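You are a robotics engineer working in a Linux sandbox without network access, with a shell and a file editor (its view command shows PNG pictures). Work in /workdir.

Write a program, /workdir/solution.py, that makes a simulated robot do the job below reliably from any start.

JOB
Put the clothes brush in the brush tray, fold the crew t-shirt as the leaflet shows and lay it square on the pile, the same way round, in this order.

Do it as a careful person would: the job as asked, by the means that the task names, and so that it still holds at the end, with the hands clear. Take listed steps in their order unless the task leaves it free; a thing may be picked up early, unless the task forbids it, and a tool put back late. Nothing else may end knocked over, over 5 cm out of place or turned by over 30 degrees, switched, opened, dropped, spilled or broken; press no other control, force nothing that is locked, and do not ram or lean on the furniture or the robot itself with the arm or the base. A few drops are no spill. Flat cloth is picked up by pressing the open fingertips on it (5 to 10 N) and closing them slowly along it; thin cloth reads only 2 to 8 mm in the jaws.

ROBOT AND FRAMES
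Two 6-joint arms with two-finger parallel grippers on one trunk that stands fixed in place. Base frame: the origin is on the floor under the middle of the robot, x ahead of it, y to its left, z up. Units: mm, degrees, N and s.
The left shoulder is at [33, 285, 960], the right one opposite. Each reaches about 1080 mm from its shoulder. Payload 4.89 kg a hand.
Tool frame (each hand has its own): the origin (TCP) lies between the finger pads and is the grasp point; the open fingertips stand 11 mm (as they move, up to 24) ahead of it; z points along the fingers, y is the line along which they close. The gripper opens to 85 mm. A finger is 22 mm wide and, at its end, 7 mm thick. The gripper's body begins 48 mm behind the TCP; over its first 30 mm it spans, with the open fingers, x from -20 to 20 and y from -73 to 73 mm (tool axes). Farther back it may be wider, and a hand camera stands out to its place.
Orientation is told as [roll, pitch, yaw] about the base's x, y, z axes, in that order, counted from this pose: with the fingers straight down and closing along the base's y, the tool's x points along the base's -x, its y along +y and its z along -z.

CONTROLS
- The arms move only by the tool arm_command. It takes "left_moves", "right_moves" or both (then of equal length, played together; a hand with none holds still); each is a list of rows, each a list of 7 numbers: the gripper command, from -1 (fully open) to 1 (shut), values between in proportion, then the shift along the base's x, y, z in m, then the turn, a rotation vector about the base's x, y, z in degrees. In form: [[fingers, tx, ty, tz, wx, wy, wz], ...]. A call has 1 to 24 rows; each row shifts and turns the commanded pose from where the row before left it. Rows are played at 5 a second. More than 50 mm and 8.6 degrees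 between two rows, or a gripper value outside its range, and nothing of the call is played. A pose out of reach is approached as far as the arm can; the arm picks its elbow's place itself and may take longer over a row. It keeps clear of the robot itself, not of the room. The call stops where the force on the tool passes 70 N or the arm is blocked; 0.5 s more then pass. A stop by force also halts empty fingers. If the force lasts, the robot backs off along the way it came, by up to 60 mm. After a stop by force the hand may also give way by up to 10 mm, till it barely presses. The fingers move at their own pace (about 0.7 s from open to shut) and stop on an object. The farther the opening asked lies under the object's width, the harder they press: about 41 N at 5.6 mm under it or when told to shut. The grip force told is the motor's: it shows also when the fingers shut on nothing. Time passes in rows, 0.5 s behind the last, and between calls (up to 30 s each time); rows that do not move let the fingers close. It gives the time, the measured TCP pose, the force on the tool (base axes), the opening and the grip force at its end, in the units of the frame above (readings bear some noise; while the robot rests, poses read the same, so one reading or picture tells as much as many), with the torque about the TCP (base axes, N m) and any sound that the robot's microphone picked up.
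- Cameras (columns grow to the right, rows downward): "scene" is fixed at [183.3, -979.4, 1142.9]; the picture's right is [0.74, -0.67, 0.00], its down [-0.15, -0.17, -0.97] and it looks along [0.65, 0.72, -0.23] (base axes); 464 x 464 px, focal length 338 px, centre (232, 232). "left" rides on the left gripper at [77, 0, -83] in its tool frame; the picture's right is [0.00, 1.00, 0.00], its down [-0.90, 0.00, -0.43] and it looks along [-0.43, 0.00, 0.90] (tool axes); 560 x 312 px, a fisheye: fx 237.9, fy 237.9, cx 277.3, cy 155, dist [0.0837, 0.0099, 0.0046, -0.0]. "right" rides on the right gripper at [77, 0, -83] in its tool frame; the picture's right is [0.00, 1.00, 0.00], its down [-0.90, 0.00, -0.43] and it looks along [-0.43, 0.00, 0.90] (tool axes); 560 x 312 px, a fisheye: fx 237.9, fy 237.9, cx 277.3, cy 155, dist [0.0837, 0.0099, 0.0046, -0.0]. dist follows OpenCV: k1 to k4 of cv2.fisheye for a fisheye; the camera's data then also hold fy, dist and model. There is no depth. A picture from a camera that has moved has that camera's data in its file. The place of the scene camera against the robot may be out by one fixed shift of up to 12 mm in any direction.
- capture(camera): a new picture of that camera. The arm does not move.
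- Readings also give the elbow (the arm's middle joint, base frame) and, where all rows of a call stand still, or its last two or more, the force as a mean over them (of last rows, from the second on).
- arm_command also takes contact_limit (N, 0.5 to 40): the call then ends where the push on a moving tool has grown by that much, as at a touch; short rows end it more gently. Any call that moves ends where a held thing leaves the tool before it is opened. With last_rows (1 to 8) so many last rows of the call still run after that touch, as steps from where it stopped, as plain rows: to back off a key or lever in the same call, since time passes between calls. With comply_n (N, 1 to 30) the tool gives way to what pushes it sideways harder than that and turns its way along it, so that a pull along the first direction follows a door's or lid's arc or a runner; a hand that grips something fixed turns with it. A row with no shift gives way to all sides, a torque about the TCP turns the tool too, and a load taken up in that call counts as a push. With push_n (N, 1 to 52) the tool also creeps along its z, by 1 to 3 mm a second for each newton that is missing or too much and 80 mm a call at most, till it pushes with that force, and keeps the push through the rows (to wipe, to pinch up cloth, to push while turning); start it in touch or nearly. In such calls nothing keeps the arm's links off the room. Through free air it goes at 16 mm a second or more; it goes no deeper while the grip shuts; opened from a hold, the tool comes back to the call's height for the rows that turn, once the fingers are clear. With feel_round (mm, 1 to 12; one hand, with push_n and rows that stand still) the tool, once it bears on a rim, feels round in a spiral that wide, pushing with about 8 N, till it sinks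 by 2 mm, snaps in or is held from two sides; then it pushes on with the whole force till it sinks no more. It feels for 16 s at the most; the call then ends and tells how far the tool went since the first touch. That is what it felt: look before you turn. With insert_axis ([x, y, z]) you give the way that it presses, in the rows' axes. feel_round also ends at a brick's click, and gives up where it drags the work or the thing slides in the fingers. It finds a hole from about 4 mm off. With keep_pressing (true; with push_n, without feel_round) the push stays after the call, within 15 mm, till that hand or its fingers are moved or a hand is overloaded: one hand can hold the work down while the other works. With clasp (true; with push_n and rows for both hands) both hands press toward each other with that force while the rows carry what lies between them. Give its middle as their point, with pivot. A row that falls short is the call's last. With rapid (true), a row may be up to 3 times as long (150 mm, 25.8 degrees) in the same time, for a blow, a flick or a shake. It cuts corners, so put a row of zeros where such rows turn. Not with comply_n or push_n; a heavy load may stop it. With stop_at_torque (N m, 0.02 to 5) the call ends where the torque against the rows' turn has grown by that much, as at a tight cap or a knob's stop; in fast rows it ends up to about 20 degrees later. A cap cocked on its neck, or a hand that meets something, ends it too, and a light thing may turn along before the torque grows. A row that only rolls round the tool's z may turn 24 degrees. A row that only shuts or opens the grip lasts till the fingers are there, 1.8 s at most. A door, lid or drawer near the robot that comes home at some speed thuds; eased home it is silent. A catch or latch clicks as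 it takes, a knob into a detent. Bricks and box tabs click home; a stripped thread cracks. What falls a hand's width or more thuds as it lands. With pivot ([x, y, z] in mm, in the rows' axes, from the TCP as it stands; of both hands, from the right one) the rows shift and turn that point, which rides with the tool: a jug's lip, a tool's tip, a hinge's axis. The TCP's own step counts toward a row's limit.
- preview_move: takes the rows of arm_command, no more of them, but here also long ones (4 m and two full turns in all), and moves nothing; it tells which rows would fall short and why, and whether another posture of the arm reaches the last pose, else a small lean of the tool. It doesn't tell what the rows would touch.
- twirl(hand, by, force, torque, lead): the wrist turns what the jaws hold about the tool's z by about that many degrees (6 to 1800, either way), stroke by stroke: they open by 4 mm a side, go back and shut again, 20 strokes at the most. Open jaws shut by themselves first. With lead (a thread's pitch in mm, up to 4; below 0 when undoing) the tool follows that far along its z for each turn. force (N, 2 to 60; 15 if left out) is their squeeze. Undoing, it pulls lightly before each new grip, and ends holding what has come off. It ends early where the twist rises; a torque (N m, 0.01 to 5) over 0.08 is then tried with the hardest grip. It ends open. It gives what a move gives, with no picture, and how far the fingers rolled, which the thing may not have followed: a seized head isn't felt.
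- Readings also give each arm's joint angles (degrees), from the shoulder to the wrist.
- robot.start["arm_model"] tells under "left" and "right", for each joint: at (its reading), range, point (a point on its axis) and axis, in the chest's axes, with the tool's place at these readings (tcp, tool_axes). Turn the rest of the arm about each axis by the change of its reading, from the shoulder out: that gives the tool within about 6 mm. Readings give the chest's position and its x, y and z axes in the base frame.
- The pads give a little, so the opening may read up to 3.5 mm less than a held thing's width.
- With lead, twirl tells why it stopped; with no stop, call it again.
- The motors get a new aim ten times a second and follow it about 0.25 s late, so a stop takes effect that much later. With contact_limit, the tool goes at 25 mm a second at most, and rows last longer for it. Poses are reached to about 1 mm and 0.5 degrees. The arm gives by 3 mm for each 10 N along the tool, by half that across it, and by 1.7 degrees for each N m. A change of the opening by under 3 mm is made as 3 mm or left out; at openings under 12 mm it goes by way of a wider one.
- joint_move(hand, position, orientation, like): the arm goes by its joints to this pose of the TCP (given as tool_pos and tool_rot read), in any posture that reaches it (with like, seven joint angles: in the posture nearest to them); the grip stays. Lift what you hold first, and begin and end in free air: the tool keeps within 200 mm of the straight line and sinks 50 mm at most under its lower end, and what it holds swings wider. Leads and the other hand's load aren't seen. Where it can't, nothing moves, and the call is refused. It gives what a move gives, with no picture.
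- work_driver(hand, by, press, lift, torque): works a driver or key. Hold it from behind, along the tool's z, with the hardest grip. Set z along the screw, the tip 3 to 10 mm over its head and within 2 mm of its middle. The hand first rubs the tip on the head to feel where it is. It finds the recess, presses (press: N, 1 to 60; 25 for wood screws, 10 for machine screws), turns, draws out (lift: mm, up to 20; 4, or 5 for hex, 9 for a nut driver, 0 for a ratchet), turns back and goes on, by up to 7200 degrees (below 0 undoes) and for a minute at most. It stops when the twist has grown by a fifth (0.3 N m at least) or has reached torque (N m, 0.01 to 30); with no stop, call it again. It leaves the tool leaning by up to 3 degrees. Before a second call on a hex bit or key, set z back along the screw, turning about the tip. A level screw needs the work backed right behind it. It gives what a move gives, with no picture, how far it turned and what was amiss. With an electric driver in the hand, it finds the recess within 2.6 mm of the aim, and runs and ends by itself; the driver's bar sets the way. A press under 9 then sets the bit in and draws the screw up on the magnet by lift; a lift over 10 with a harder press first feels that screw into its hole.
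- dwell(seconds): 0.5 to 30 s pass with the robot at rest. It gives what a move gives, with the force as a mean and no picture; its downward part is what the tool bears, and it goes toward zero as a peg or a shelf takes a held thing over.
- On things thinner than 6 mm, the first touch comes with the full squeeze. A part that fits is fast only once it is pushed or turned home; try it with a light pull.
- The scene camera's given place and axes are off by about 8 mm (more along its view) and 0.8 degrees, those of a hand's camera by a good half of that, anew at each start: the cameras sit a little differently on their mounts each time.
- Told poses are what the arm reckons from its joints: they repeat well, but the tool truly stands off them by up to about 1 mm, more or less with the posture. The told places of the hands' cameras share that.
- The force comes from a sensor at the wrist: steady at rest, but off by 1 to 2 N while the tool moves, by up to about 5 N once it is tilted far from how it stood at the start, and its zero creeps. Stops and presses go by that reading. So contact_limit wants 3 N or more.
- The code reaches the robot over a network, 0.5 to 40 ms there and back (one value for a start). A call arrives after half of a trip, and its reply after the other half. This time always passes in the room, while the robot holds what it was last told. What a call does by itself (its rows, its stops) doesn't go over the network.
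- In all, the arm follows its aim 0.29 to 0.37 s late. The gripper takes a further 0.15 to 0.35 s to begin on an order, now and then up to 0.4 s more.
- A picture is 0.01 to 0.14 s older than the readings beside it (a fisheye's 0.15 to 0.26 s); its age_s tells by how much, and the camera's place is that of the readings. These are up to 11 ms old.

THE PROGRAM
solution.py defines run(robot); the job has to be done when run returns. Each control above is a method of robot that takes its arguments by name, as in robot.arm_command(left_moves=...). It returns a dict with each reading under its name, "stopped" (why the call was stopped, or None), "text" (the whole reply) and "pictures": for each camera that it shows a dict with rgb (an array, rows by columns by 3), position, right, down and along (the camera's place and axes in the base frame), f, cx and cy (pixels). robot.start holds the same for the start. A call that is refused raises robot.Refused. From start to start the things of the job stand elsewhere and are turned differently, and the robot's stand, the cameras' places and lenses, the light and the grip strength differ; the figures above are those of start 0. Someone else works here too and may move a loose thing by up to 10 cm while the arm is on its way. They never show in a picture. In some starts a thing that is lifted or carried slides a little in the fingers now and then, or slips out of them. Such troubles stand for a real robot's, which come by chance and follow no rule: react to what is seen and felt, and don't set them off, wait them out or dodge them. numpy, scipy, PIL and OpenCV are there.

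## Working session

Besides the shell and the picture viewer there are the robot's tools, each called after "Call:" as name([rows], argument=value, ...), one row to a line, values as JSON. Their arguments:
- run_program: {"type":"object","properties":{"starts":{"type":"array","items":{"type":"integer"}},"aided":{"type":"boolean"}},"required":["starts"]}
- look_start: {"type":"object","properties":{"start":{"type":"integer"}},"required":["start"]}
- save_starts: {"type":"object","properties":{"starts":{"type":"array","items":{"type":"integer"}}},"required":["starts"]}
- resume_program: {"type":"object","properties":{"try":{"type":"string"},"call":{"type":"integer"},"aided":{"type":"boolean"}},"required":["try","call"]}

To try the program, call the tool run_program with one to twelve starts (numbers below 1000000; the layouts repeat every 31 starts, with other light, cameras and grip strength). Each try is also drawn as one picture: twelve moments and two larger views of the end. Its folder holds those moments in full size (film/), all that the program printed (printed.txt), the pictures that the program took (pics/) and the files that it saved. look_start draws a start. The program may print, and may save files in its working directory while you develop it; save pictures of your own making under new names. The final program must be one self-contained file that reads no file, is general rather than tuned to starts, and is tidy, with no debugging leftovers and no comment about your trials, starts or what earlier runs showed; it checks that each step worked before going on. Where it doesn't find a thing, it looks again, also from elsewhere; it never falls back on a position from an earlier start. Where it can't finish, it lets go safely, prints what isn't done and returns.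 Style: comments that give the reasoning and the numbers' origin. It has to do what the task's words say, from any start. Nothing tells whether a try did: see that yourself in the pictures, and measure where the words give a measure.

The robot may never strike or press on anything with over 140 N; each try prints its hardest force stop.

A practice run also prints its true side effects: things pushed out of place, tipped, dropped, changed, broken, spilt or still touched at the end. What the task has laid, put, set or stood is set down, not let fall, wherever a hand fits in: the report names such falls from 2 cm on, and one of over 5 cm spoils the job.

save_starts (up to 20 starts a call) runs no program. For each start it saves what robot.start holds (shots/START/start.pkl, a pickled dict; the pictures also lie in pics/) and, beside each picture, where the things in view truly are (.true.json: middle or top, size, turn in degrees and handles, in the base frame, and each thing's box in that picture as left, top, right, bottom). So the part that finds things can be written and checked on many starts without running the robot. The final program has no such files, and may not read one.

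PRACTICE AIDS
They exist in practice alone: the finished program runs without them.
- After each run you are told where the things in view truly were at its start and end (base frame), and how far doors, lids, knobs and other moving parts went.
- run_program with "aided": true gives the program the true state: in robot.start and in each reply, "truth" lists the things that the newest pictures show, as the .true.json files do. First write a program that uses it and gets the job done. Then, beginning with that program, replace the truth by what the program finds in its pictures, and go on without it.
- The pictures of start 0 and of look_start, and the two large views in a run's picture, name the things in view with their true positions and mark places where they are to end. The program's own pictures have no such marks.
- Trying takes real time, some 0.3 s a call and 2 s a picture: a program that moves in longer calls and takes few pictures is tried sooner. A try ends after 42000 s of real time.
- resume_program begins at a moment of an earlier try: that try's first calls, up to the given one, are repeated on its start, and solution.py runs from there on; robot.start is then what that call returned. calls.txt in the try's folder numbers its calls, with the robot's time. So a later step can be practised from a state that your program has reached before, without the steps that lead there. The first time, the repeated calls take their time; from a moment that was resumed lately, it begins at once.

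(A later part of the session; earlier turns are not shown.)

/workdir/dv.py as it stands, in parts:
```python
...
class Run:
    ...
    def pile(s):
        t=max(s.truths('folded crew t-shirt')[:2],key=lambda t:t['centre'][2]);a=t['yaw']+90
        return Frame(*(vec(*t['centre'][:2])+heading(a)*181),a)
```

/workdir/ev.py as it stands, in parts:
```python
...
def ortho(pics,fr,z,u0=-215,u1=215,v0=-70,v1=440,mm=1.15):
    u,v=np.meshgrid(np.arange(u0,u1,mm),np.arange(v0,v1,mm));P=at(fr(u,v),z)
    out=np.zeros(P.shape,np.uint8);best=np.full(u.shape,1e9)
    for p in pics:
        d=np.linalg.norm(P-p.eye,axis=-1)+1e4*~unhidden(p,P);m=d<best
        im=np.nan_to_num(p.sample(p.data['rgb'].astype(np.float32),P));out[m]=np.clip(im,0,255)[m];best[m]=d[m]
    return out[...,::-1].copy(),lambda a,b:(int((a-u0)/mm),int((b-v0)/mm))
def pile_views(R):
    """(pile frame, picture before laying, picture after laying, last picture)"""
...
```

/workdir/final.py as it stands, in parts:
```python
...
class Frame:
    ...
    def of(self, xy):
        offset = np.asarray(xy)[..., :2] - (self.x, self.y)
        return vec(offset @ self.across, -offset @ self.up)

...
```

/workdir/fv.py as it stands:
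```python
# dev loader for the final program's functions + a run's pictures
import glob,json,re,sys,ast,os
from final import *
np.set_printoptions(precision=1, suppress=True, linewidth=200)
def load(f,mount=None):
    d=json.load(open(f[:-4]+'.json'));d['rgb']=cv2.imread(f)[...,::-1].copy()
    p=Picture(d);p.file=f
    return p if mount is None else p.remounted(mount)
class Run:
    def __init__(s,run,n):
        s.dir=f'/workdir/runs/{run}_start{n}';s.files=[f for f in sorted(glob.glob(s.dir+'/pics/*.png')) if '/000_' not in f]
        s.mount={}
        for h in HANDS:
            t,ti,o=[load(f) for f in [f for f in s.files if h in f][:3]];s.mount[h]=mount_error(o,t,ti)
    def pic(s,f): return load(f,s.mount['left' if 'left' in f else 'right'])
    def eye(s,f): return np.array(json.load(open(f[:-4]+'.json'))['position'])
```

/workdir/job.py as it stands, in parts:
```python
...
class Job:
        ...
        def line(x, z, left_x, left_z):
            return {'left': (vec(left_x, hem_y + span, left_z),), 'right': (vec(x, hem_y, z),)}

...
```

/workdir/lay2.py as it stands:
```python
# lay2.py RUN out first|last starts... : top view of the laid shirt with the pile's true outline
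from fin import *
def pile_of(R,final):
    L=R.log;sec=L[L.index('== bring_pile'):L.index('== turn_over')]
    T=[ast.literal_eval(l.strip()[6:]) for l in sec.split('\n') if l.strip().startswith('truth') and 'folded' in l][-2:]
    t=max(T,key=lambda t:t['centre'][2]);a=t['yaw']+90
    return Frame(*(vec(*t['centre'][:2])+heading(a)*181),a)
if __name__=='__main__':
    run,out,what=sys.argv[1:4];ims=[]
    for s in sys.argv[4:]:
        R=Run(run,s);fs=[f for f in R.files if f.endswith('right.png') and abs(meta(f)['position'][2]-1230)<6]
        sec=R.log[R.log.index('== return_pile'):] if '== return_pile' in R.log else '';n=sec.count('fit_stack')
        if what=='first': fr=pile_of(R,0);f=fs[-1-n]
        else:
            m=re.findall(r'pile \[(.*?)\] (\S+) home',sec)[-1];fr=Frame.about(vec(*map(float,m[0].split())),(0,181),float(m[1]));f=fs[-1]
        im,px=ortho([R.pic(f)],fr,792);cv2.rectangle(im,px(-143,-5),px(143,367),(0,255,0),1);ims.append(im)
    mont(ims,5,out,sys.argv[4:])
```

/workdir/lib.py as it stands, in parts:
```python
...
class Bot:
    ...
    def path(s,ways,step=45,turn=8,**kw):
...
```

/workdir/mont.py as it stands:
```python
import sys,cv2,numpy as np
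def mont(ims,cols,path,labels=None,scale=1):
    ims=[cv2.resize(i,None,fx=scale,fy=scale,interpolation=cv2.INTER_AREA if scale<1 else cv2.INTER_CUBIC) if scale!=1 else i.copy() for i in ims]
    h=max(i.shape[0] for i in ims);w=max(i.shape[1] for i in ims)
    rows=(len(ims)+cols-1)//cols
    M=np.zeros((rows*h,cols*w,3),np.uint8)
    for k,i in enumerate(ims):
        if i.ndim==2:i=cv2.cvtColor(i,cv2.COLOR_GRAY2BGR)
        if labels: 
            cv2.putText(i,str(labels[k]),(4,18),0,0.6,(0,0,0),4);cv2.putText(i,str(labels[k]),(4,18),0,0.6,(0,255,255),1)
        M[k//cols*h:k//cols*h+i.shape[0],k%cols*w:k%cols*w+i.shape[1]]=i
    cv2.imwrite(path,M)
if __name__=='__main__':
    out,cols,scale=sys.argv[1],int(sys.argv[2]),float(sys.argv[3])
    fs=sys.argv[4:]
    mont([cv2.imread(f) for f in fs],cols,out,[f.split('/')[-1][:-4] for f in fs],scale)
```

View /workdir/v/sp.png

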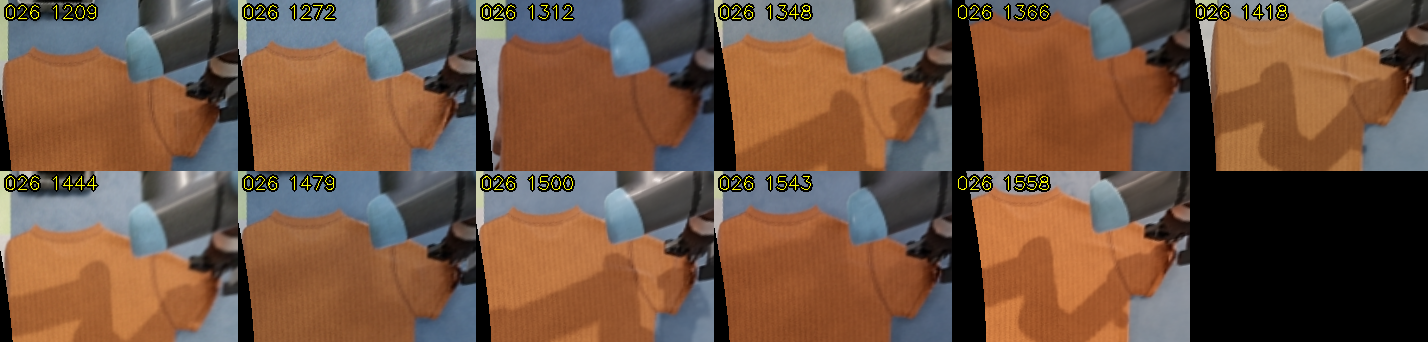

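```bash
cd /workdir; sed -n 573,598p sol_026.py; sed -n 833,870p sol_026.py; for s in 1209 1348; do echo == $s; grep -n "" runs/026_start$s/calls.txt | sed -n 60,95p | awk '{printf "%s %s | ", $2, substr($4,1,3)}'; echo; ls runs/026_start$s runs/026_start$s/pics | grep -v json | tr '\n' ' '; done; for s in 2018 2022 2035 2020 2024 2043; do echo == $s; sed -n 64,100p runs/027_start$s/calls.txt | awk '{printf "%s %s | ", $2, substr($4,1,3)}'; echo; done
```

```text
def log(*a):
    with open('log.txt', 'a') as f: print(*a, file=f)
def start_no(): return int(re.findall(r'start(\d+)', os.getcwd())[-1])
def truth(r):
    t = r.get('truth', [])
    return t if isinstance(t, list) else t['things']
def rep(arms, m=''):
    l = arms.now
    log(f"{m} t={l['t']} real={time.time()-T0:.0f}", *[f"{h[0]}:{arms.pose(h)[0]} F{l[h+'_ft_force']} gap {l[h+'_finger_gap']}/{l[h+'_gripper_force']}" for h in HANDS], l['stopped'] or '')
def logtruth(arms, only=None):
    for t in truth(arms.shot):
        if only and only not in t['name']: continue
        log('   truth', {k: v for k, v in t.items() if k not in ('box',)})
def scene(arms):
    arms.shot = arms.robot.capture(camera='scene'); logtruth(arms, 'orange crew t-shirt')
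STOP_EARLY = False


# ---------------------------------------------------------------- the job

WIDTH, FOLDED_LENGTH = 284.0, 360.0
CUFF, HEM = (322, 153), (188, 680)
REST = {'left': (vec(560, 560, 1080), tool(), 85), 'right': (vec(560, -620, 1080), tool(), 85)}
OTHER = {'left': 'right', 'right': 'left'}
UP = vec(0, 0, 1)

    def pinch(self, spots, closer=0.0, lift=14):
        arms = self.arms
        todo = dict(spots)
        for attempt in range(2):
            self.press(todo)
            for hand in todo: arms.picture(hand)
            shifts = {hand: at(heading(bearing(arms.tip(OTHER[hand]) - arms.tip(hand))) * closer * (len(todo) == 2), 1.6) for hand in todo}
            arms.go(**{hand: (arms.tip(hand) + shifts[hand], None, 0) for hand in todo})
            rep(arms, '  shut')
            arms.move({hand: (arms.tip(hand) + 3 * UP,) for hand in todo}, {hand: (arms.tip(hand) + lift * UP,) for hand in todo})
            rep(arms, '  pinched')
            self.peek(*spots)
            todo = {hand: spots[hand] for hand in todo if arms.gap(hand) < 0.8}
            if not todo:
                return
            for spot in todo.values():
                if spot.rim:
                    spot.tip[:2] -= 14 * spot.rim[1]
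                    spot.rim = None
                spot.gap = max(spot.gap, 40)
        raise GiveUp('the cloth would not come up')

    def let_go(self, *hands, gap=34, onward=vec(0, 0)):
        arms = self.arms
        rep(arms, '  before letting go'); self.peek(*hands)
        ways = [{hand: (None, None, gap) for hand in hands}]
        if onward.any():
            ways.append({hand: (arms.tip(hand) + at(onward, -5.0),) for hand in hands})
            ways[-1]['step'] = 20
        ways.append({hand: (arms.tip(hand) + at(onward, 35.0) - 45 * arms.turn(hand)[:, 2],) for hand in hands})
        arms.move(*ways)

    def peek(self, *hands):
        for hand in hands:
            self.arms.picture(hand)
        scene(self.arms)

    def fit(self, pictures, outline, guess, doubt, z, covered=lambda xy: False):
== 1209
85.5 cap | 87.5 arm | 87.5 cap | 87.6 cap | 90.3 arm | 90.3 cap | 90.3 cap | 92.9 arm | 92.9 cap | 94.9 arm | 95.7 arm | 95.7 cap | 95.8 cap | 97.2 arm | 98.3 arm | 98.3 cap | 98.3 cap | 98.3 cap | 100.8 arm | 103.0 arm | 104.9 arm | 104.9 cap | 104.9 cap | 107.2 arm | 109.4 arm | 112.3 arm | 112.3 cap | 112.3 cap | 114.2 arm | 117.2 arm | 117.2 cap | 117.3 cap | 119.3 arm | 121.4 arm | 121.4 cap | 122.4 arm | 
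runs/026_start1209: calls.txt film film.png log.txt pics printed.txt solution.py  runs/026_start1209/pics: 000_left.png 000_right.png 000_scene.png 002_left.png 003_right.png 006_left.png 007_right.png 009_left.png 010_right.png 012_left.png 013_right.png 016_left.png 017_right.png 019_left.png 020_right.png 024_right.png 039_left.png 040_right.png 044_left.png 051_left.png 059_left.png 068_left.png 071_left.png 072_right.png 074_right.png 076_left.png 077_right.png 080_left.png 081_right.png 083_left.png 087_left.png 088_right.png 091_left.png 092_right.png 093_scene.png 098_right.png 099_scene.png 104_right.png 105_scene.png 108_right.png 109_scene.png 112_right.png 115_right.png 119_right.png 120_scene.png 122_left.png 123_right.png 124_scene.png 129_left.png 130_right.png 131_scene.png 141_left.png 142_right.png 143_scene.png 146_right.png 150_left.png 151_right.png 155_left.png 156_right.png 157_scene.png 159_left.png 160_right.png 161_scene.png 164_left.png 165_right.png 166_scene.png 175_left.png 176_right.png 177_scene.png 180_left.png 181_right.png 184_left.png 185_right.png 189_left.png 190_right.png 191_scene.png 195_left.png 196_right.png 197_scene.png 200_left.png 201_right.png 202_scene.png 206_left.png 207_right.png 208_scene.png 211_right.png 219_right.png 222_left.png 223_right.png 227_left.png 228_right.png 231_left.png 232_right.png 233_scene.png 236_scene.png 239_left.png 240_right.png 241_scene.png 247_right.png 248_scene.png 250_right.png 252_right.png 254_right.png 256_right.png 264_right.png 265_scene.png 267_left.png 275_left.png 277_left.png 278_right.png == 1348
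83.3 arm | 83.3 cap | 85.0 arm | 85.0 cap | 85.1 cap | 88.1 arm | 88.1 cap | 88.2 cap | 90.8 arm | 90.8 cap | 91.9 arm | 92.7 arm | 92.7 cap | 92.7 cap | 94.2 arm | 95.3 arm | 95.3 cap | 95.3 cap | 95.3 cap | 97.6 arm | 99.9 arm | 101.9 arm | 101.9 cap | 101.9 cap | 104.2 arm | 106.6 arm | 109.2 arm | 109.2 cap | 109.3 cap | 111.1 arm | 114.2 arm | 114.2 cap | 114.2 cap | 116.3 arm | 118.3 arm | 118.3 cap | 
runs/026_start1348: calls.txt film film.png log.txt pics printed.txt solution.py  runs/026_start1348/pics: 000_left.png 000_right.png 000_scene.png 002_left.png 003_right.png 006_left.png 007_right.png 009_left.png 010_right.png 012_left.png 013_right.png 016_left.png 017_right.png 019_left.png 020_right.png 024_right.png 037_left.png 038_right.png 043_left.png 051_left.png 059_left.png 069_left.png 071_left.png 072_right.png 075_right.png 077_left.png 078_right.png 080_left.png 081_right.png 084_left.png 087_left.png 088_right.png 091_left.png 092_right.png 093_scene.png 098_right.png 099_scene.png 104_right.png 105_scene.png 108_right.png 109_scene.png 112_right.png 116_right.png 119_right.png 120_scene.png 122_left.png 123_right.png 124_scene.png 129_left.png 130_right.png 131_scene.png 141_left.png 142_right.png 143_scene.png 146_left.png 147_right.png 150_left.png 151_right.png 155_left.png 156_right.png 157_scene.png 159_left.png 160_right.png 161_scene.png 164_left.png 165_right.png 166_scene.png 175_left.png 176_right.png 177_scene.png 180_left.png 181_right.png 184_left.png 185_right.png 189_left.png 190_right.png 191_scene.png 195_left.png 196_right.png 197_scene.png 200_left.png 201_right.png 202_scene.png 206_left.png 207_right.png 208_scene.png 211_right.png 218_right.png 221_left.png 222_right.png 225_left.png 226_right.png 230_left.png 231_right.png 232_scene.png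 235_scene.png 238_left.png 239_right.png 240_scene.png 246_right.png 247_scene.png 249_right.png 251_right.png 253_right.png 255_right.png 262_right.png 263_scene.png 265_left.png 274_left.png 276_left.png 277_right.png == 2018
90.1 cap | 90.2 cap | 93.0 arm | 93.0 cap | 93.1 cap | 95.6 arm | 95.7 cap | 96.9 arm | 97.7 arm | 98.5 arm | 100.8 arm | 101.8 arm | 105.0 arm | 108.3 arm | 110.1 arm | 112.4 arm | 114.6 arm | 117.4 arm | 120.0 arm | 123.0 arm | 123.0 cap | 126.0 arm | 128.0 arm | 128.0 cap | 129.9 arm | 130.8 arm | 131.6 arm | 133.0 arm | 134.1 arm | 137.5 arm | 139.8 arm | 142.1 arm | 144.3 arm | 144.4 cap | 144.4 cap | 146.6 arm | 148.4 arm | 
== 2022
91.3 cap | 91.3 cap | 94.1 arm | 94.1 cap | 94.1 cap | 96.5 arm | 96.5 cap | 97.5 arm | 98.3 arm | 99.2 arm | 101.0 arm | 102.0 arm | 105.0 arm | 107.2 arm | 109.2 arm | 112.2 arm | 114.5 arm | 117.3 arm | 119.7 arm | 122.8 arm | 122.9 cap | 124.9 arm | 126.9 arm | 126.9 cap | 127.9 arm | 128.7 arm | 129.5 arm | 130.9 arm | 131.9 arm | 136.2 arm | 138.6 arm | 140.8 arm | 143.0 arm | 143.0 cap | 143.1 cap | 145.8 arm | 147.6 arm | 
== 2035
87.4 cap | 90.3 arm | 90.3 cap | 90.3 cap | 92.9 arm | 92.9 cap | 94.0 arm | 94.9 arm | 96.5 arm | 97.6 arm | 100.1 arm | 102.6 arm | 104.5 arm | 107.0 arm | 109.3 arm | 112.0 arm | 114.5 arm | 117.6 arm | 117.6 cap | 119.7 arm | 121.8 arm | 121.8 cap | 123.0 arm | 123.8 arm | 124.8 arm | 126.3 arm | 127.4 arm | 130.9 arm | 133.5 arm | 135.8 arm | 138.1 arm | 138.1 cap | 138.1 cap | 140.1 arm | 142.0 arm | 143.1 arm | 144.0 arm | 
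== 2020
90.7 arm | 90.8 cap | 90.8 cap | 93.7 arm | 93.7 cap | 93.7 cap | 96.3 arm | 96.3 cap | 97.5 arm | 98.3 arm | 99.2 arm | 101.0 arm | 102.1 arm | 104.4 arm | 106.7 arm | 108.6 arm | 110.9 arm | 113.2 arm | 116.0 arm | 118.6 arm | 121.7 arm | 121.7 cap | 123.8 arm | 125.9 arm | 125.9 cap | 127.0 arm | 127.9 arm | 129.5 arm | 130.6 arm | 134.1 arm | 136.4 arm | 138.7 arm | 141.0 arm | 141.0 cap | 141.1 cap | 143.2 arm | 145.0 arm | 
== 2024
88.8 arm | 88.8 cap | 88.8 cap | 91.4 arm | 91.4 cap | 92.5 arm | 93.4 arm | 94.3 arm | 95.9 arm | 97.0 arm | 99.3 arm | 101.7 arm | 103.8 arm | 106.1 arm | 108.5 arm | 111.3 arm | 113.8 arm | 116.9 arm | 117.0 cap | 119.1 arm | 121.2 arm | 121.2 cap | 122.3 arm | 123.2 arm | 124.1 arm | 125.7 arm | 126.8 arm | 130.3 arm | 132.8 arm | 135.1 arm | 137.4 arm | 137.4 cap | 137.4 cap | 139.4 arm | 141.3 arm | 142.4 arm | 143.3 arm | 
== 2043
86.0 cap | 86.0 cap | 88.9 arm | 88.9 cap | 89.0 cap | 91.4 arm | 91.4 cap | 92.5 arm | 93.3 arm | 95.9 arm | 96.9 arm | 99.1 arm | 102.2 arm | 104.8 arm | 107.0 arm | 110.1 arm | 113.5 arm | 116.0 arm | 119.1 arm | 119.1 cap | 121.3 arm | 123.3 arm | 123.3 cap | 124.3 arm | 125.2 arm | 126.0 arm | 127.3 arm | 128.4 arm | 131.8 arm | 134.2 arm | 136.4 arm | 138.6 arm | 138.6 cap | 138.7 cap | 141.4 arm | 143.3 arm | 144.4 arm | 
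```

```bash
cd /workdir; python - <<'EOF'
from fv import *
from mont import mont
ims=[];labs=[]
for d in sorted(glob.glob('runs/026_start*')):
    sc=sorted(glob.glob(d+'/pics/*_scene.png'))
    if len(sc)<4: continue
    f=sc[2]; n=int(os.path.basename(f)[:3])
    r=cv2.imread(f.replace(f'{n:03d}_scene',f'{n-1:03d}_right'));s=cv2.imread(f)
    ims.append(cv2.resize(s[60:330,40:300],None,fx=1.4,fy=1.4,interpolation=cv2.INTER_CUBIC));labs.append(d[-4:])
mont(ims,4,'v/a.png',labs)
EOF
grep -h -E "cuff|necks|pinched|^up|^hang|^edge|^far" runs/026_start1209/log.txt runs/026_start1348/log.txt | cut -c1-220 | head -24
```

```text
{'sweep': 0, 'slant': 60, 'cuff': -66, 'toe': 4}
necks [(array([1051.1,   56.8]), np.float64(1.1)), (array([1052.3,   59.2]), np.float64(1.4))]
cuff [-313.3  236.9]
  pinched t=98.3 real=768 l:[817.3 356.6 754.2] F[0.1, -0.1, -0.5] gap 3.1/19.5 r:[940.6 -85.7 782.9] F[0.7, 0.0, 0.6] gap 2.8/19.9 
up t=103.0 real=962 l:[ 600.   288.9 1314.1] F[-0.3, -0.2, -1.1] gap 3.1/19.7 r:[ 598.2 -158.9 1179.9] F[-0.5, 0.0, -0.5] gap 2.8/19.8 
hang t=104.9 real=1023 l:[ 450.8  334.3 1312.6] F[-0.2, -1.3, -1.1] gap 3.1/20.0 r:[ 449.3 -178.7 1179.4] F[0.3, 0.8, -0.7] gap 2.8/19.6 
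edge t=109.4 real=1189 l:[774.5 333.2 781.8] F[-1.8, -0.7, -0.4] gap 3.1/19.2 r:[ 639.5 -178.6  781.6] F[-0.8, 0.6, -0.1] gap 2.8/19.4 
far t=112.3 real=1315 l:[1089.7  334.2  760.1] F[-2.2, -0.8, 0.1] gap 3.1/20.0 r:[ 954.7 -178.8  758.9] F[0.1, 0.6, 0.4] gap 2.8/20.6 
  pinched t=126.5 real=1895 l:[1089.5  334.2  760.1] F[-2.0, -0.4, 0.2] gap 3.1/19.9 r:[ 989.8 -184.9  756.9] F[0.1, 0.2, 0.0] gap 3.1/20.0 
  pinched t=160.0 real=2721 l:[626.6 408.4 754.1] F[-0.3, -1.0, 0.0] gap 2.4/20.0 r:[ 655.8 -121.9  753.1] F[0.0, -0.2, 0.0] gap 3.5/20.0 
  pinched t=191.2 real=3969 l:[ 881.5 -143.4  760.3] F[-1.8, -0.2, 0.1] gap 3.5/19.8 r:[ 642.3 -162.1  761.3] F[1.1, 1.1, 1.4] gap 3.5/19.6 
  pinched t=238.3 real=5671 l:[860.8 169.2 757. ] F[-0.3, 0.1, -0.3] gap 7.7/19.8 r:[688.7 158.  759.5] F[0.9, 0.9, 0.8] gap 6.6/19.6 
{'sweep': 0, 'slant': 60, 'cuff': -80, 'toe': 8}
necks [(array([1049.3,  211.3]), np.float64(1.3))]
cuff [-312.   234.5]
  pinched t=95.3 real=662 l:[818.  505.6 753.9] F[-0.3, 0.6, 0.1] gap 3.7/3.3 r:[939.6  66.7 783.1] F[0.3, -0.7, -1.4] gap 2.7/21.6 
up t=99.9 real=867 l:[ 600.6  339.1 1313.7] F[-0.1, 0.4, -0.9] gap 3.7/3.2 r:[ 600.  -108.6 1178.4] F[0.1, -0.1, -0.2] gap 2.7/21.6 
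hang t=101.9 real=932 l:[ 450.7  383.4 1314. ] F[0.0, -0.4, -0.9] gap 3.7/2.9 r:[ 449.8 -128.6 1179. ] F[-0.1, 0.4, -0.3] gap 2.7/21.7 
edge t=106.6 real=1080 l:[774.4 383.5 781.5] F[-0.5, 0.4, -0.1] gap 4.1/4.0 r:[ 640.4 -127.9  780.6] F[-0.7, 0.6, -0.7] gap 2.7/21.5 
far t=109.2 real=1201 l:[1094.8  383.6  760.5] F[-0.3, 1.0, 0.9] gap 4.1/4.5 r:[ 960.7 -128.5  758.7] F[-0.5, 0.3, -0.3] gap 2.7/21.8 
  pinched t=123.3 real=1798 l:[1094.8  383.5  759.9] F[-0.5, 0.5, 0.5] gap 4.1/4.1 r:[ 996.3 -138.3  757.4] F[-0.1, -0.9, -0.1] gap 4.4/3.8 
  pinched t=156.1 real=2492 l:[636.7 464.9 753.7] F[0.4, 0.0, 0.2] gap 4.4/6.2 r:[658.5 -63.5 753.9] F[0.1, -0.4, -0.2] gap 3.7/21.9 
  pinched t=189.2 real=3636 l:[ 874.2 -121.7  759.8] F[-0.1, 1.5, 0.2] gap 2.7/21.4 r:[ 642.  -124.8  760.3] F[0.4, 0.1, -1.7] gap 3.7/22.0 
  pinched t=235.0 real=5412 l:[846.3 157.2 757.2] F[-0.7, 0.9, 0.2] gap 6.5/21.9 r:[672.7 155.3 760.3] F[0.5, -0.4, -1.3] gap 4.1/22.3 
```

View /workdir/v/a.png

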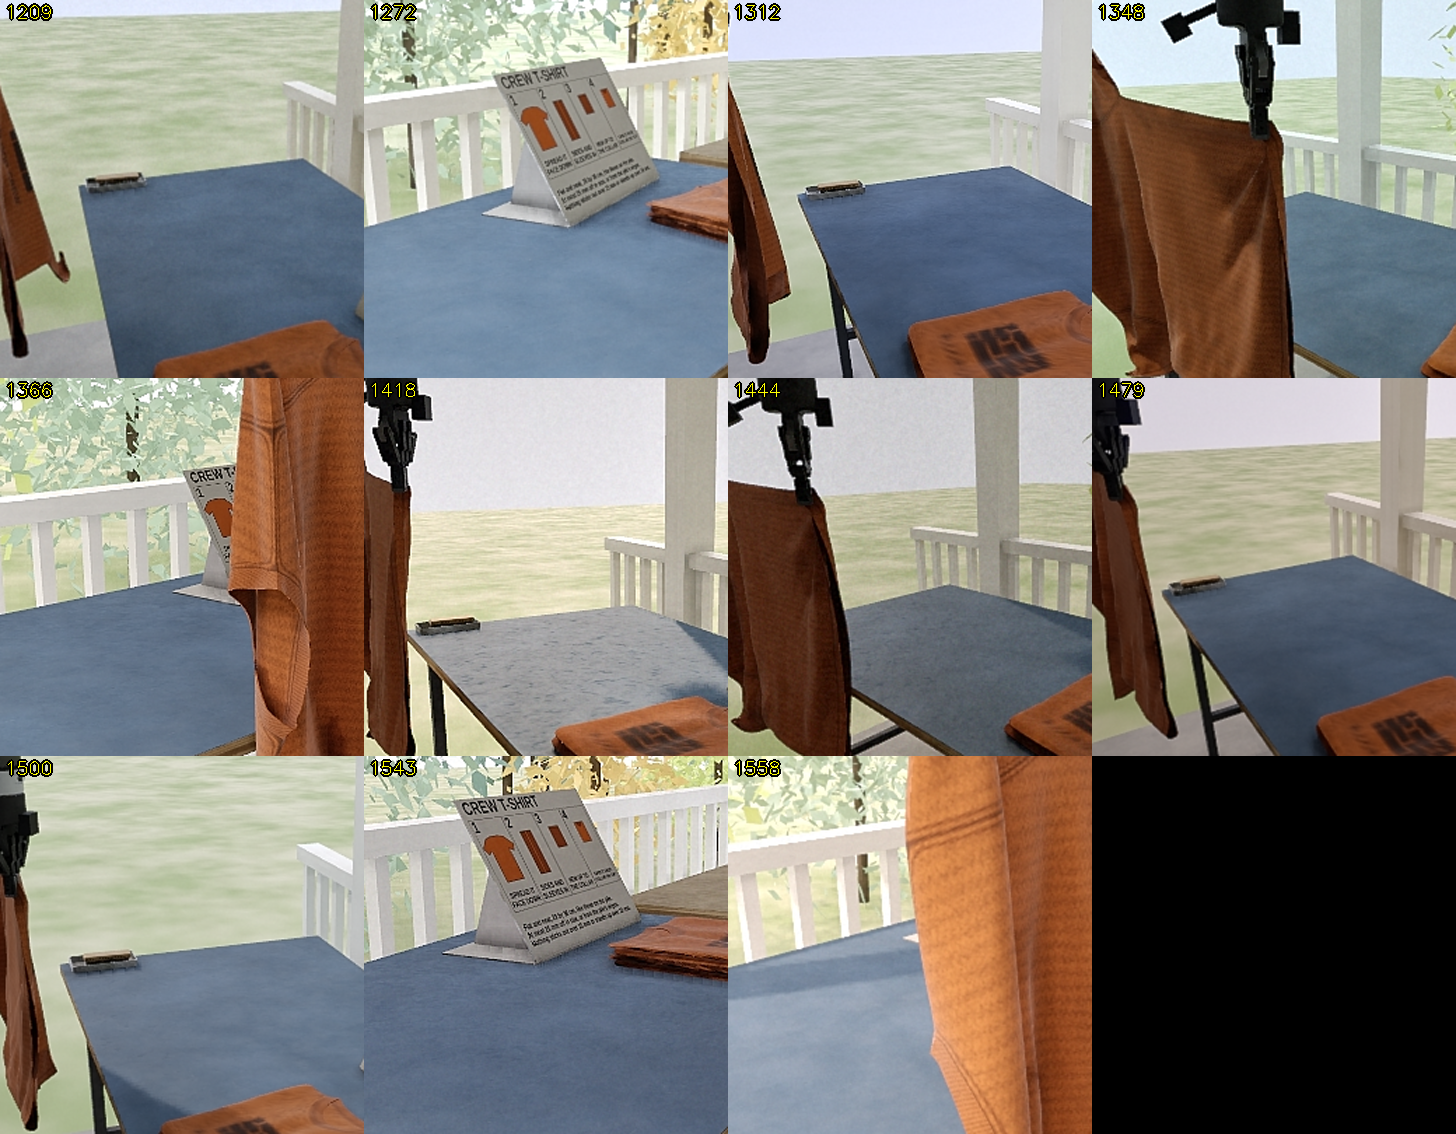

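```bash
cd /workdir; python - <<'EOF'
from fv import *
from mont import mont
ims=[];labs=[]
for s in (1272,1366,1543,1558,1348,1209):
    sc=sorted(glob.glob(f'runs/026_start{s}/pics/*_scene.png'))
    ims.append(cv2.imread(sc[2]));labs.append(str(s)+' '+str(np.round(json.load(open(sc[2][:-4]+'.json'))['position'])))
mont(ims,3,'v/a.png',labs)
EOF
for s in 2018 2022 2035; do ls runs/027_start$s/film | tr '\n' ' '; echo; done
```

```text
00_0s.png 01_18s.png 02_37s.png 03_62s.png 04_83s.png 05_101s.png 06_123s.png 07_147s.png 08_173s.png 09_218s.png 10_260s.png 11_300s.png 
00_0s.png 01_18s.png 02_41s.png 03_58s.png 04_75s.png 05_94s.png 06_120s.png 07_146s.png 08_174s.png 09_208s.png 10_258s.png 11_305s.png 
00_0s.png 01_18s.png 02_36s.png 03_60s.png 04_80s.png 05_100s.png 06_122s.png 07_146s.png 08_174s.png 09_219s.png 10_256s.png 11_293s.png 
```

View /workdir/v/a.png

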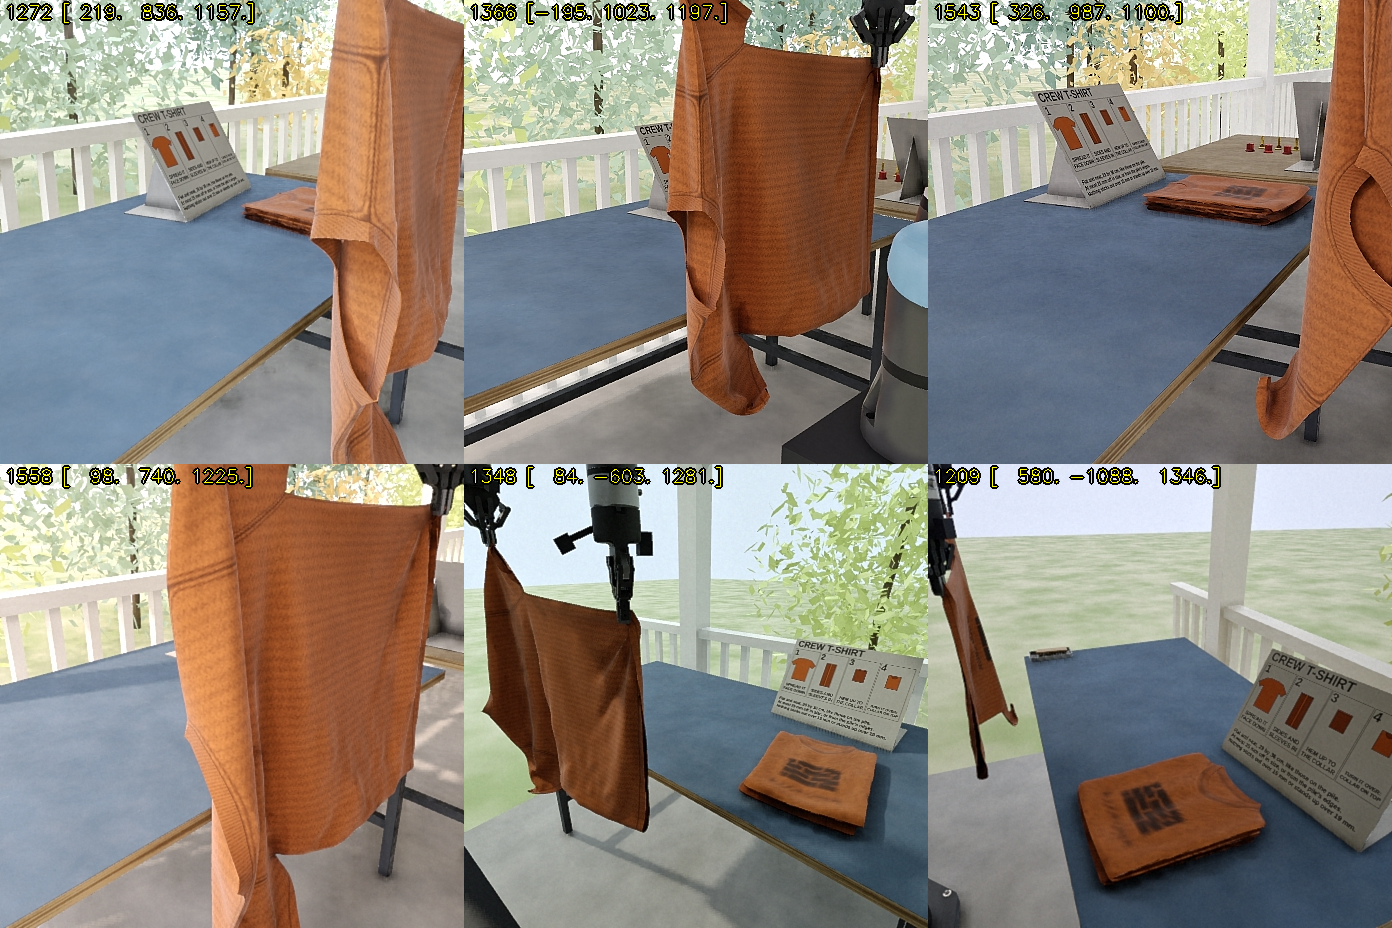

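```bash
cd /workdir; for s in 1209 1272 1312 1366 1418 1444 1479 1500 1543 1558; do echo == $s; head -1 runs/026_start$s/log.txt; grep "truth" runs/026_start$s/log.txt | grep "orange crew t-shirt'" | tail -1 | cut -c1-600; done; grep truth runs/026_start1209/log.txt | tail -6 | cut -c1-500; cat hm2.py
```

```text
== 1209
{'sweep': 0, 'slant': 60, 'cuff': -66, 'toe': 4}
   truth {'name': 'orange crew t-shirt', 'centre': [807.0, -493.0, 791.0], 'corners': [[664.0, -650.0, 803.0], [988.0, -617.0, 789.0], [972.0, -347.0, 784.0], [642.0, -369.0, 804.0]], 'top_z': 814.0, 'own_corners': [[928.0, -444.0, 790.0], [972.0, -617.0, 790.0], [856.0, -444.0, 789.0], [907.0, -476.0, 797.0]], 'lies_open': 0.31, 'neck': [994.0, -482.0, 781.0]}
== 1272
{'sweep': 0, 'slant': 30, 'cuff': -66, 'toe': 0}
   truth {'name': 'orange crew t-shirt', 'centre': [819.0, -388.0, 791.0], 'corners': [[981.0, -539.0, 788.0], [991.0, -254.0, 771.0], [658.0, -258.0, 789.0], [661.0, -518.0, 794.0]], 'top_z': 816.0, 'own_corners': [[946.0, -317.0, 785.0], [963.0, -517.0, 790.0], [873.0, -377.0, 784.0], [916.0, -400.0, 793.0]], 'lies_open': 0.3, 'neck': [1005.0, -385.0, 781.0]}
== 1312
{'sweep': 45, 'slant': 30, 'cuff': -66, 'toe': 4}
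   truth {'name': 'orange crew t-shirt', 'centre': [858.0, -383.0, 792.0], 'corners': [[702.0, -518.0, 791.0], [1035.0, -526.0, 788.0], [1035.0, -243.0, 778.0], [703.0, -249.0, 801.0]], 'top_z': 817.0, 'own_corners': [[966.0, -312.0, 792.0], [997.0, -489.0, 786.0], [927.0, -367.0, 785.0], [964.0, -410.0, 792.0]], 'lies_open': 0.3, 'neck': [1051.0, -403.0, 781.0]}
== 1366
{'sweep': 45, 'slant': 60, 'cuff': -80, 'toe': 0}
   truth {'name': 'orange crew t-shirt', 'centre': [826.0, -316.0, 792.0], 'corners': [[987.0, -470.0, 781.0], [999.0, -180.0, 780.0], [669.0, -188.0, 795.0], [658.0, -436.0, 797.0]], 'top_z': 816.0, 'own_corners': [[970.0, -216.0, 784.0], [955.0, -416.0, 789.0], [903.0, -318.0, 788.0], [920.0, -330.0, 799.0]], 'lies_open': 0.3, 'neck': [1012.0, -328.0, 781.0]}
== 1418
{'sweep': 0, 'slant': 30, 'cuff': -80, 'toe': 4}
   truth {'name': 'orange crew t-shirt', 'centre': [861.0, -329.0, 792.0], 'corners': [[727.0, -488.0, 798.0], [1052.0, -444.0, 789.0], [1005.0, -170.0, 771.0], [678.0, -225.0, 810.0]], 'top_z': 816.0, 'own_corners': [[966.0, -252.0, 788.0], [1026.0, -392.0, 786.0], [928.0, -299.0, 784.0], [959.0, -309.0, 798.0]], 'lies_open': 0.3, 'neck': [1045.0, -309.0, 781.0]}
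== 1444
{'sweep': 45, 'slant': 30, 'cuff': -80, 'toe': 8}
   truth {'name': 'orange crew t-shirt', 'centre': [839.0, -486.0, 792.0], 'corners': [[693.0, -625.0, 805.0], [1009.0, -627.0, 785.0], [1008.0, -347.0, 775.0], [671.0, -366.0, 803.0]], 'top_z': 814.0, 'own_corners': [[965.0, -405.0, 789.0], [986.0, -581.0, 784.0], [918.0, -474.0, 786.0], [935.0, -497.0, 800.0]], 'lies_open': 0.3, 'neck': [1022.0, -468.0, 781.0]}
== 1479
{'sweep': 0, 'slant': 60, 'cuff': -54, 'toe': 0}
   truth {'name': 'orange crew t-shirt', 'centre': [822.0, -467.0, 790.0], 'corners': [[663.0, -596.0, 796.0], [992.0, -614.0, 792.0], [993.0, -333.0, 775.0], [660.0, -332.0, 808.0]], 'top_z': 812.0, 'own_corners': [[953.0, -408.0, 786.0], [979.0, -570.0, 781.0], [890.0, -426.0, 786.0], [920.0, -477.0, 800.0]], 'lies_open': 0.29, 'neck': [1008.0, -481.0, 781.0]}
== 1500
{'sweep': 45, 'slant': 60, 'cuff': -54, 'toe': 4}
   truth {'name': 'orange crew t-shirt', 'centre': [822.0, -409.0, 792.0], 'corners': [[695.0, -574.0, 797.0], [1026.0, -507.0, 790.0], [955.0, -233.0, 777.0], [635.0, -319.0, 802.0]], 'top_z': 816.0, 'own_corners': [[923.0, -326.0, 786.0], [978.0, -448.0, 782.0], [891.0, -384.0, 798.0], [921.0, -395.0, 789.0]], 'lies_open': 0.3, 'neck': [1006.0, -372.0, 781.0]}
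== 1543
{'sweep': 0, 'slant': 30, 'cuff': -54, 'toe': 8}
   truth {'name': 'orange crew t-shirt', 'centre': [840.0, -394.0, 791.0], 'corners': [[696.0, -543.0, 790.0], [1018.0, -528.0, 786.0], [1010.0, -245.0, 792.0], [673.0, -265.0, 806.0]], 'top_z': 819.0, 'own_corners': [[958.0, -303.0, 785.0], [988.0, -502.0, 785.0], [911.0, -381.0, 785.0], [938.0, -414.0, 796.0]], 'lies_open': 0.31, 'neck': [1028.0, -392.0, 781.0]}
== 1558
{'sweep': 45, 'slant': 30, 'cuff': -54, 'toe': 0}
   truth {'name': 'orange crew t-shirt', 'centre': [793.0, -308.0, 791.0], 'corners': [[653.0, -463.0, 788.0], [976.0, -438.0, 790.0], [948.0, -159.0, 776.0], [620.0, -192.0, 806.0]], 'top_z': 813.0, 'own_corners': [[918.0, -218.0, 792.0], [953.0, -381.0, 786.0], [839.0, -261.0, 785.0], [896.0, -293.0, 785.0]], 'lies_open': 0.3, 'neck': [980.0, -302.0, 781.0]}
   truth {'name': 'brush tray', 'centre': [713.0, 598.0, 751.0], 'size': [95.0, 180.0, 22.0], 'yaw': 90.0, 'tilt': 0, 'foot_top_z': [740.0, 762.0]}
   truth {'name': 'orange crew t-shirt', 'centre': [807.0, -493.0, 791.0], 'corners': [[664.0, -650.0, 803.0], [988.0, -617.0, 789.0], [972.0, -347.0, 784.0], [642.0, -369.0, 804.0]], 'top_z': 814.0, 'own_corners': [[928.0, -444.0, 790.0], [972.0, -617.0, 790.0], [856.0, -444.0, 789.0], [907.0, -476.0, 797.0]], 'lies_open': 0.31, 'neck': [994.0, -482.0, 781.0]}
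   truth {'name': 'clothes brush', 'centre': [720.0, 593.0, 760.0], 'size': [42.0, 130.0, 33.0], 'yaw': -95.0, 'tilt': 0, 'foot_top_z': [744.0, 777.0]}
   truth {'name': 'brush tray', 'centre': [713.0, 598.0, 751.0], 'size': [95.0, 180.0, 22.0], 'yaw': 90.0, 'tilt': 0, 'foot_top_z': [740.0, 762.0]}
   truth {'name': 'clothes brush', 'centre': [726.0, 342.0, 760.0], 'size': [42.0, 130.0, 33.0], 'yaw': -173.0, 'tilt': 0, 'foot_top_z': [744.0, 777.0]}
   truth {'name': 'brush tray', 'centre': [723.0, 348.0, 751.0], 'size': [95.0, 180.0, 22.0], 'yaw': 8.0, 'tilt': 0, 'foot_top_z': [740.0, 762.0]}
# hm2.py RUN out which starts... ; which = 0 first inspection, 1 second
from hm import *
from lay2 import pile_of
run,out=sys.argv[1:3];ims=[];lab=[]
for s in sys.argv[3:]:
    s,_,k=s.partition(':');k=int(k or 0)
    R=Run(run,s);fs=[f for f in R.files if f.endswith('right.png') and abs(meta(f)['position'][2]-1060)<20 and abs(meta(f)['along'][1])>0.1][-8:]
    n=R.log.count('inspected');fs=fs[-4*n:][4*k:4*k+4]
    H,u,v=sweep([R.pic(f) for f in fs],pile_of(R,0))
    m=(abs(u)<125)&(v>50)&(v<345);h=H[m]-779
    print(s,k,'pct 10,50,90,98,100',np.percentile(h,[10,50,90,98,100]))
    ims.append(paint(H,u,v,779));lab.append(s+':'+str(k))
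mont(ims,5,out,lab)
```

```bash
cd /workdir; cat hm.py; python hm2.py 026 v/a.png 1209 1272 1312 1366 1418 1444 1479 1500 1543 1558; sed -n 1151,1190p sol_026.py
```

```text
# height map by plane sweep (dev)
from fin import *
def sweep(pics,fr,z0=738,z1=845,mm=3.0,box=(-210,210,-70,430)):
    u,v=np.meshgrid(np.arange(box[0],box[1],mm/2),np.arange(box[2],box[3],mm/2));xy=fr(u,v);zs=np.arange(z0,z1,2.0);C=[]
    G=[np.log(p.data['rgb'].astype(np.float32).sum(-1)+40) for p in pics]
    for z in zs:
        P=at(xy,z);V=[];OK=[]
        for p,g in zip(pics,G):
            s=p.sample(g,P);ok=unhidden(p,P)&np.isfinite(s);s=np.where(np.isfinite(s),s,np.nanmean(s))
            d=cv2.GaussianBlur(s,(0,0),1)-cv2.GaussianBlur(s,(0,0),7);d/=np.sqrt(cv2.GaussianBlur(d*d,(0,0),6)+1e-4)
            V.append(d*ok);OK.append(ok)
        V=np.array(V);n=np.sum(OK,0);c=(V.sum(0)**2-(V**2).sum(0))/np.maximum(n*(n-1),1)
        C.append(cv2.GaussianBlur(c.astype(np.float32),(0,0),4)[::2,::2])
    C=1-np.array(C).transpose(1,2,0);S=0;pen=np.minimum(0.035*abs(zs[:,None]-zs)/2*(1+abs(zs[:,None]-zs)/8),0.8)
    for tr in (0,1):
        for fl in (1,-1):
            A=(C.transpose(1,0,2) if tr else C)[::fl].copy()
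            for i in range(1,len(A)):
                m=(A[i-1][:,None,:]+pen).min(-1);A[i]+=m-m.min(-1,keepdims=True)
            A=A[::fl];S=S+(A.transpose(1,0,2) if tr else A)
    return cv2.medianBlur(zs[S.argmin(-1)].astype(np.float32),5),u[::2,::2],v[::2,::2]
def paint(H,u,v,base):
    im=cv2.applyColorMap(np.uint8(np.clip((H-base+5)/60*255,0,255)),cv2.COLORMAP_TURBO);k=2.6;im=cv2.resize(im,None,fx=k,fy=k,interpolation=cv2.INTER_NEAREST)
    px=lambda a,b:(int((a-u[0,0])/3*k),int((b-v[0,0])/3*k))
    cv2.rectangle(im,px(-143,-5),px(143,367),(255,255,255),1)
    for a in (-120,-60,0,60,120):
        for b in (50,110,170,230,290,340):
            h=H[int((b-v[0,0])/3),int((a-u[0,0])/3)]-base;x,y=px(a,b);cv2.putText(im,'%d'%h,(x-9,y+4),0,0.45,(0,0,0),1)
    return im
if __name__=='__main__':
    run,out,n=sys.argv[1:4];ims=[]
    for s in sys.argv[4:]:
        R=Run(run,s);fs=[f for f in R.files if 'scene' not in f][-int(n):]
        ims.append(paint(*sweep([R.pic(f) for f in fs],lastpile(R)),779))
    mont(ims,5,out,sys.argv[4:])
1209 0 pct 10,50,90,98,100 [-3. 23. 31. 35. 53.]
1272 0 pct 10,50,90,98,100 [-3. 23. 35. 41. 61.]
1312 0 pct 10,50,90,98,100 [-9. 23. 33. 45. 61.]
1366 0 pct 10,50,90,98,100 [-25.  21.  33.  37.  59.]
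1418 0 pct 10,50,90,98,100 [-25.  25.  35.  55.  65.]
1444 0 pct 10,50,90,98,100 [-2.4 25.  37.  51.  65. ]
1479 0 pct 10,50,90,98,100 [-13.  21.  33.  59.  65.]
1500 0 pct 10,50,90,98,100 [-23.  21.  31.  53.  65.]
1543 0 pct 10,50,90,98,100 [-5. 21. 33. 43. 65.]
1558 0 pct 10,50,90,98,100 [-5. 23. 33. 37. 63.]
    def inspect(self):
        for u, v, aside in ((-110, 290, -14), (110, 290, 14), (110, 130, 14), (-110, 130, -14)):
            self.look(right=eye_at(at(self.pile(u, v), 1060), self.pile.angle, 5, aside))
        log('inspected', self.arms.now['t'])


def variant(k):
    return dict(sweep=(0, 45)[k % 2], slant=(60, 30)[k // 2 % 2], cuff=(-66, -80, -54)[k // 4 % 3], toe=(4, 8, 0)[k % 3])


V = variant(start_no() // 31 - 3 if start_no() > 92 else start_no())


def run(robot):
    job = Job(robot)
    log(V)
    try:
        job.survey()
        job.stow_brush()
        home = job.tray.centre.copy(), job.tray.angle
        job.shift_tray(vec(job.edge + 115, job.left_end - 50), 180)
        job.locate_pile()
        p = job.spread()
        for step in (job.fold_far_side, job.push_far, job.fold_near_side, job.draw_near, job.fold_hem, job.bring_pile, job.turn_over, job.return_pile):
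            log('==', step.__name__)
            p = step(p)
            if step == job.draw_near and max(abs(p[3] - 140), abs(p[4] - 140), abs(p[3] - p[5] - 284), abs(p[4] - p[6] - 284)) > 24:
                return log('stopped early')
        job.look_into_tray(); job.shift_tray(*home)
        job.overview()
    except (GiveUp, robot.Refused) as trouble:
        print('Not done:', trouble); log('Not done:', trouble)
```

View /workdir/v/a.png

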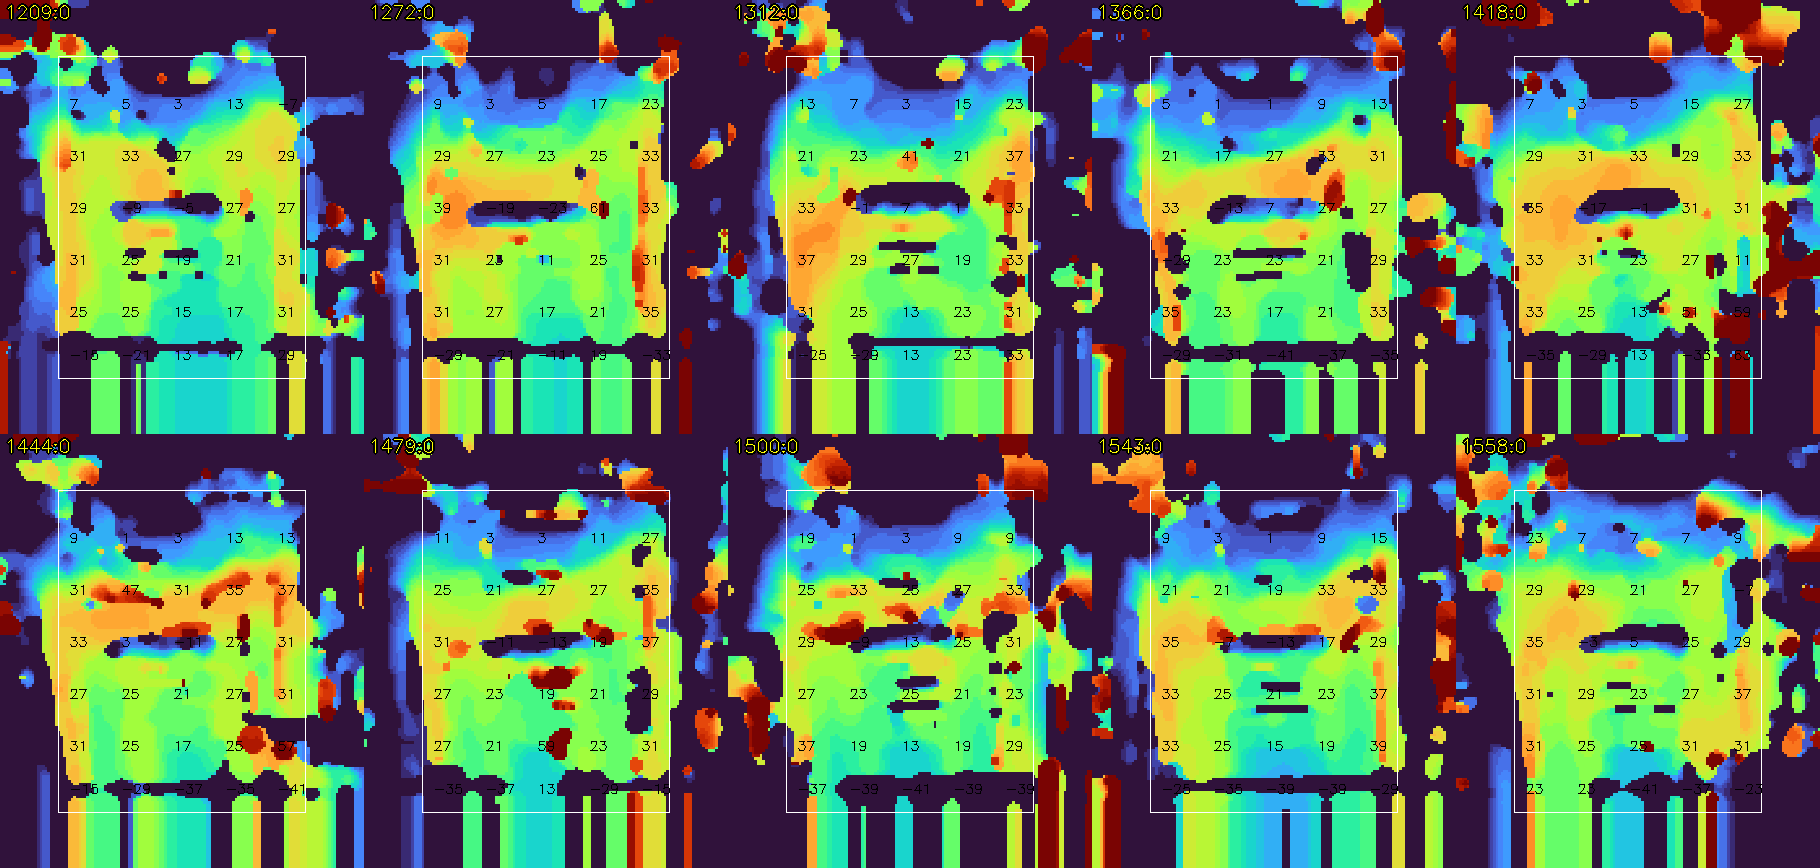

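```bash
cd /workdir; python - <<'EOF'
from ev import *
ims=[];L=[2020,2021,2024,2026,2028,2032,2040,2042,2043]
for s in L[:8]:
    R=Run('027',s);pile,b,a,l=pile_views(R);P=R.pic(a)
    im,px=ortho([P],pile,795,u0=-200,u1=200,v0=-40,v1=400,mm=0.95)
    im=np.uint8(np.clip(im*(190/np.percentile(im[...,2],90)),0,255))
    for u in (-143,143):
        for v in range(-5,368,12): cv2.line(im,px(u,v),px(u,v+2),(0,255,0),1)
    ims.append(im);print(s,pile.of(P.eye).round(),P.eye[2].round())
mont(ims,4,'v/a.png',[str(s) for s in L])
EOF
```

```text
2020 [ -1. 296.] 1224.0
2021 [  2. 301.] 1231.0
2024 [ -1. 302.] 1226.0
2026 [  0. 302.] 1230.0
2028 [  3. 301.] 1223.0
2032 [ -2. 307.] 1233.0
2040 [  1. 289.] 1229.0
2042 [  6. 297.] 1227.0
```

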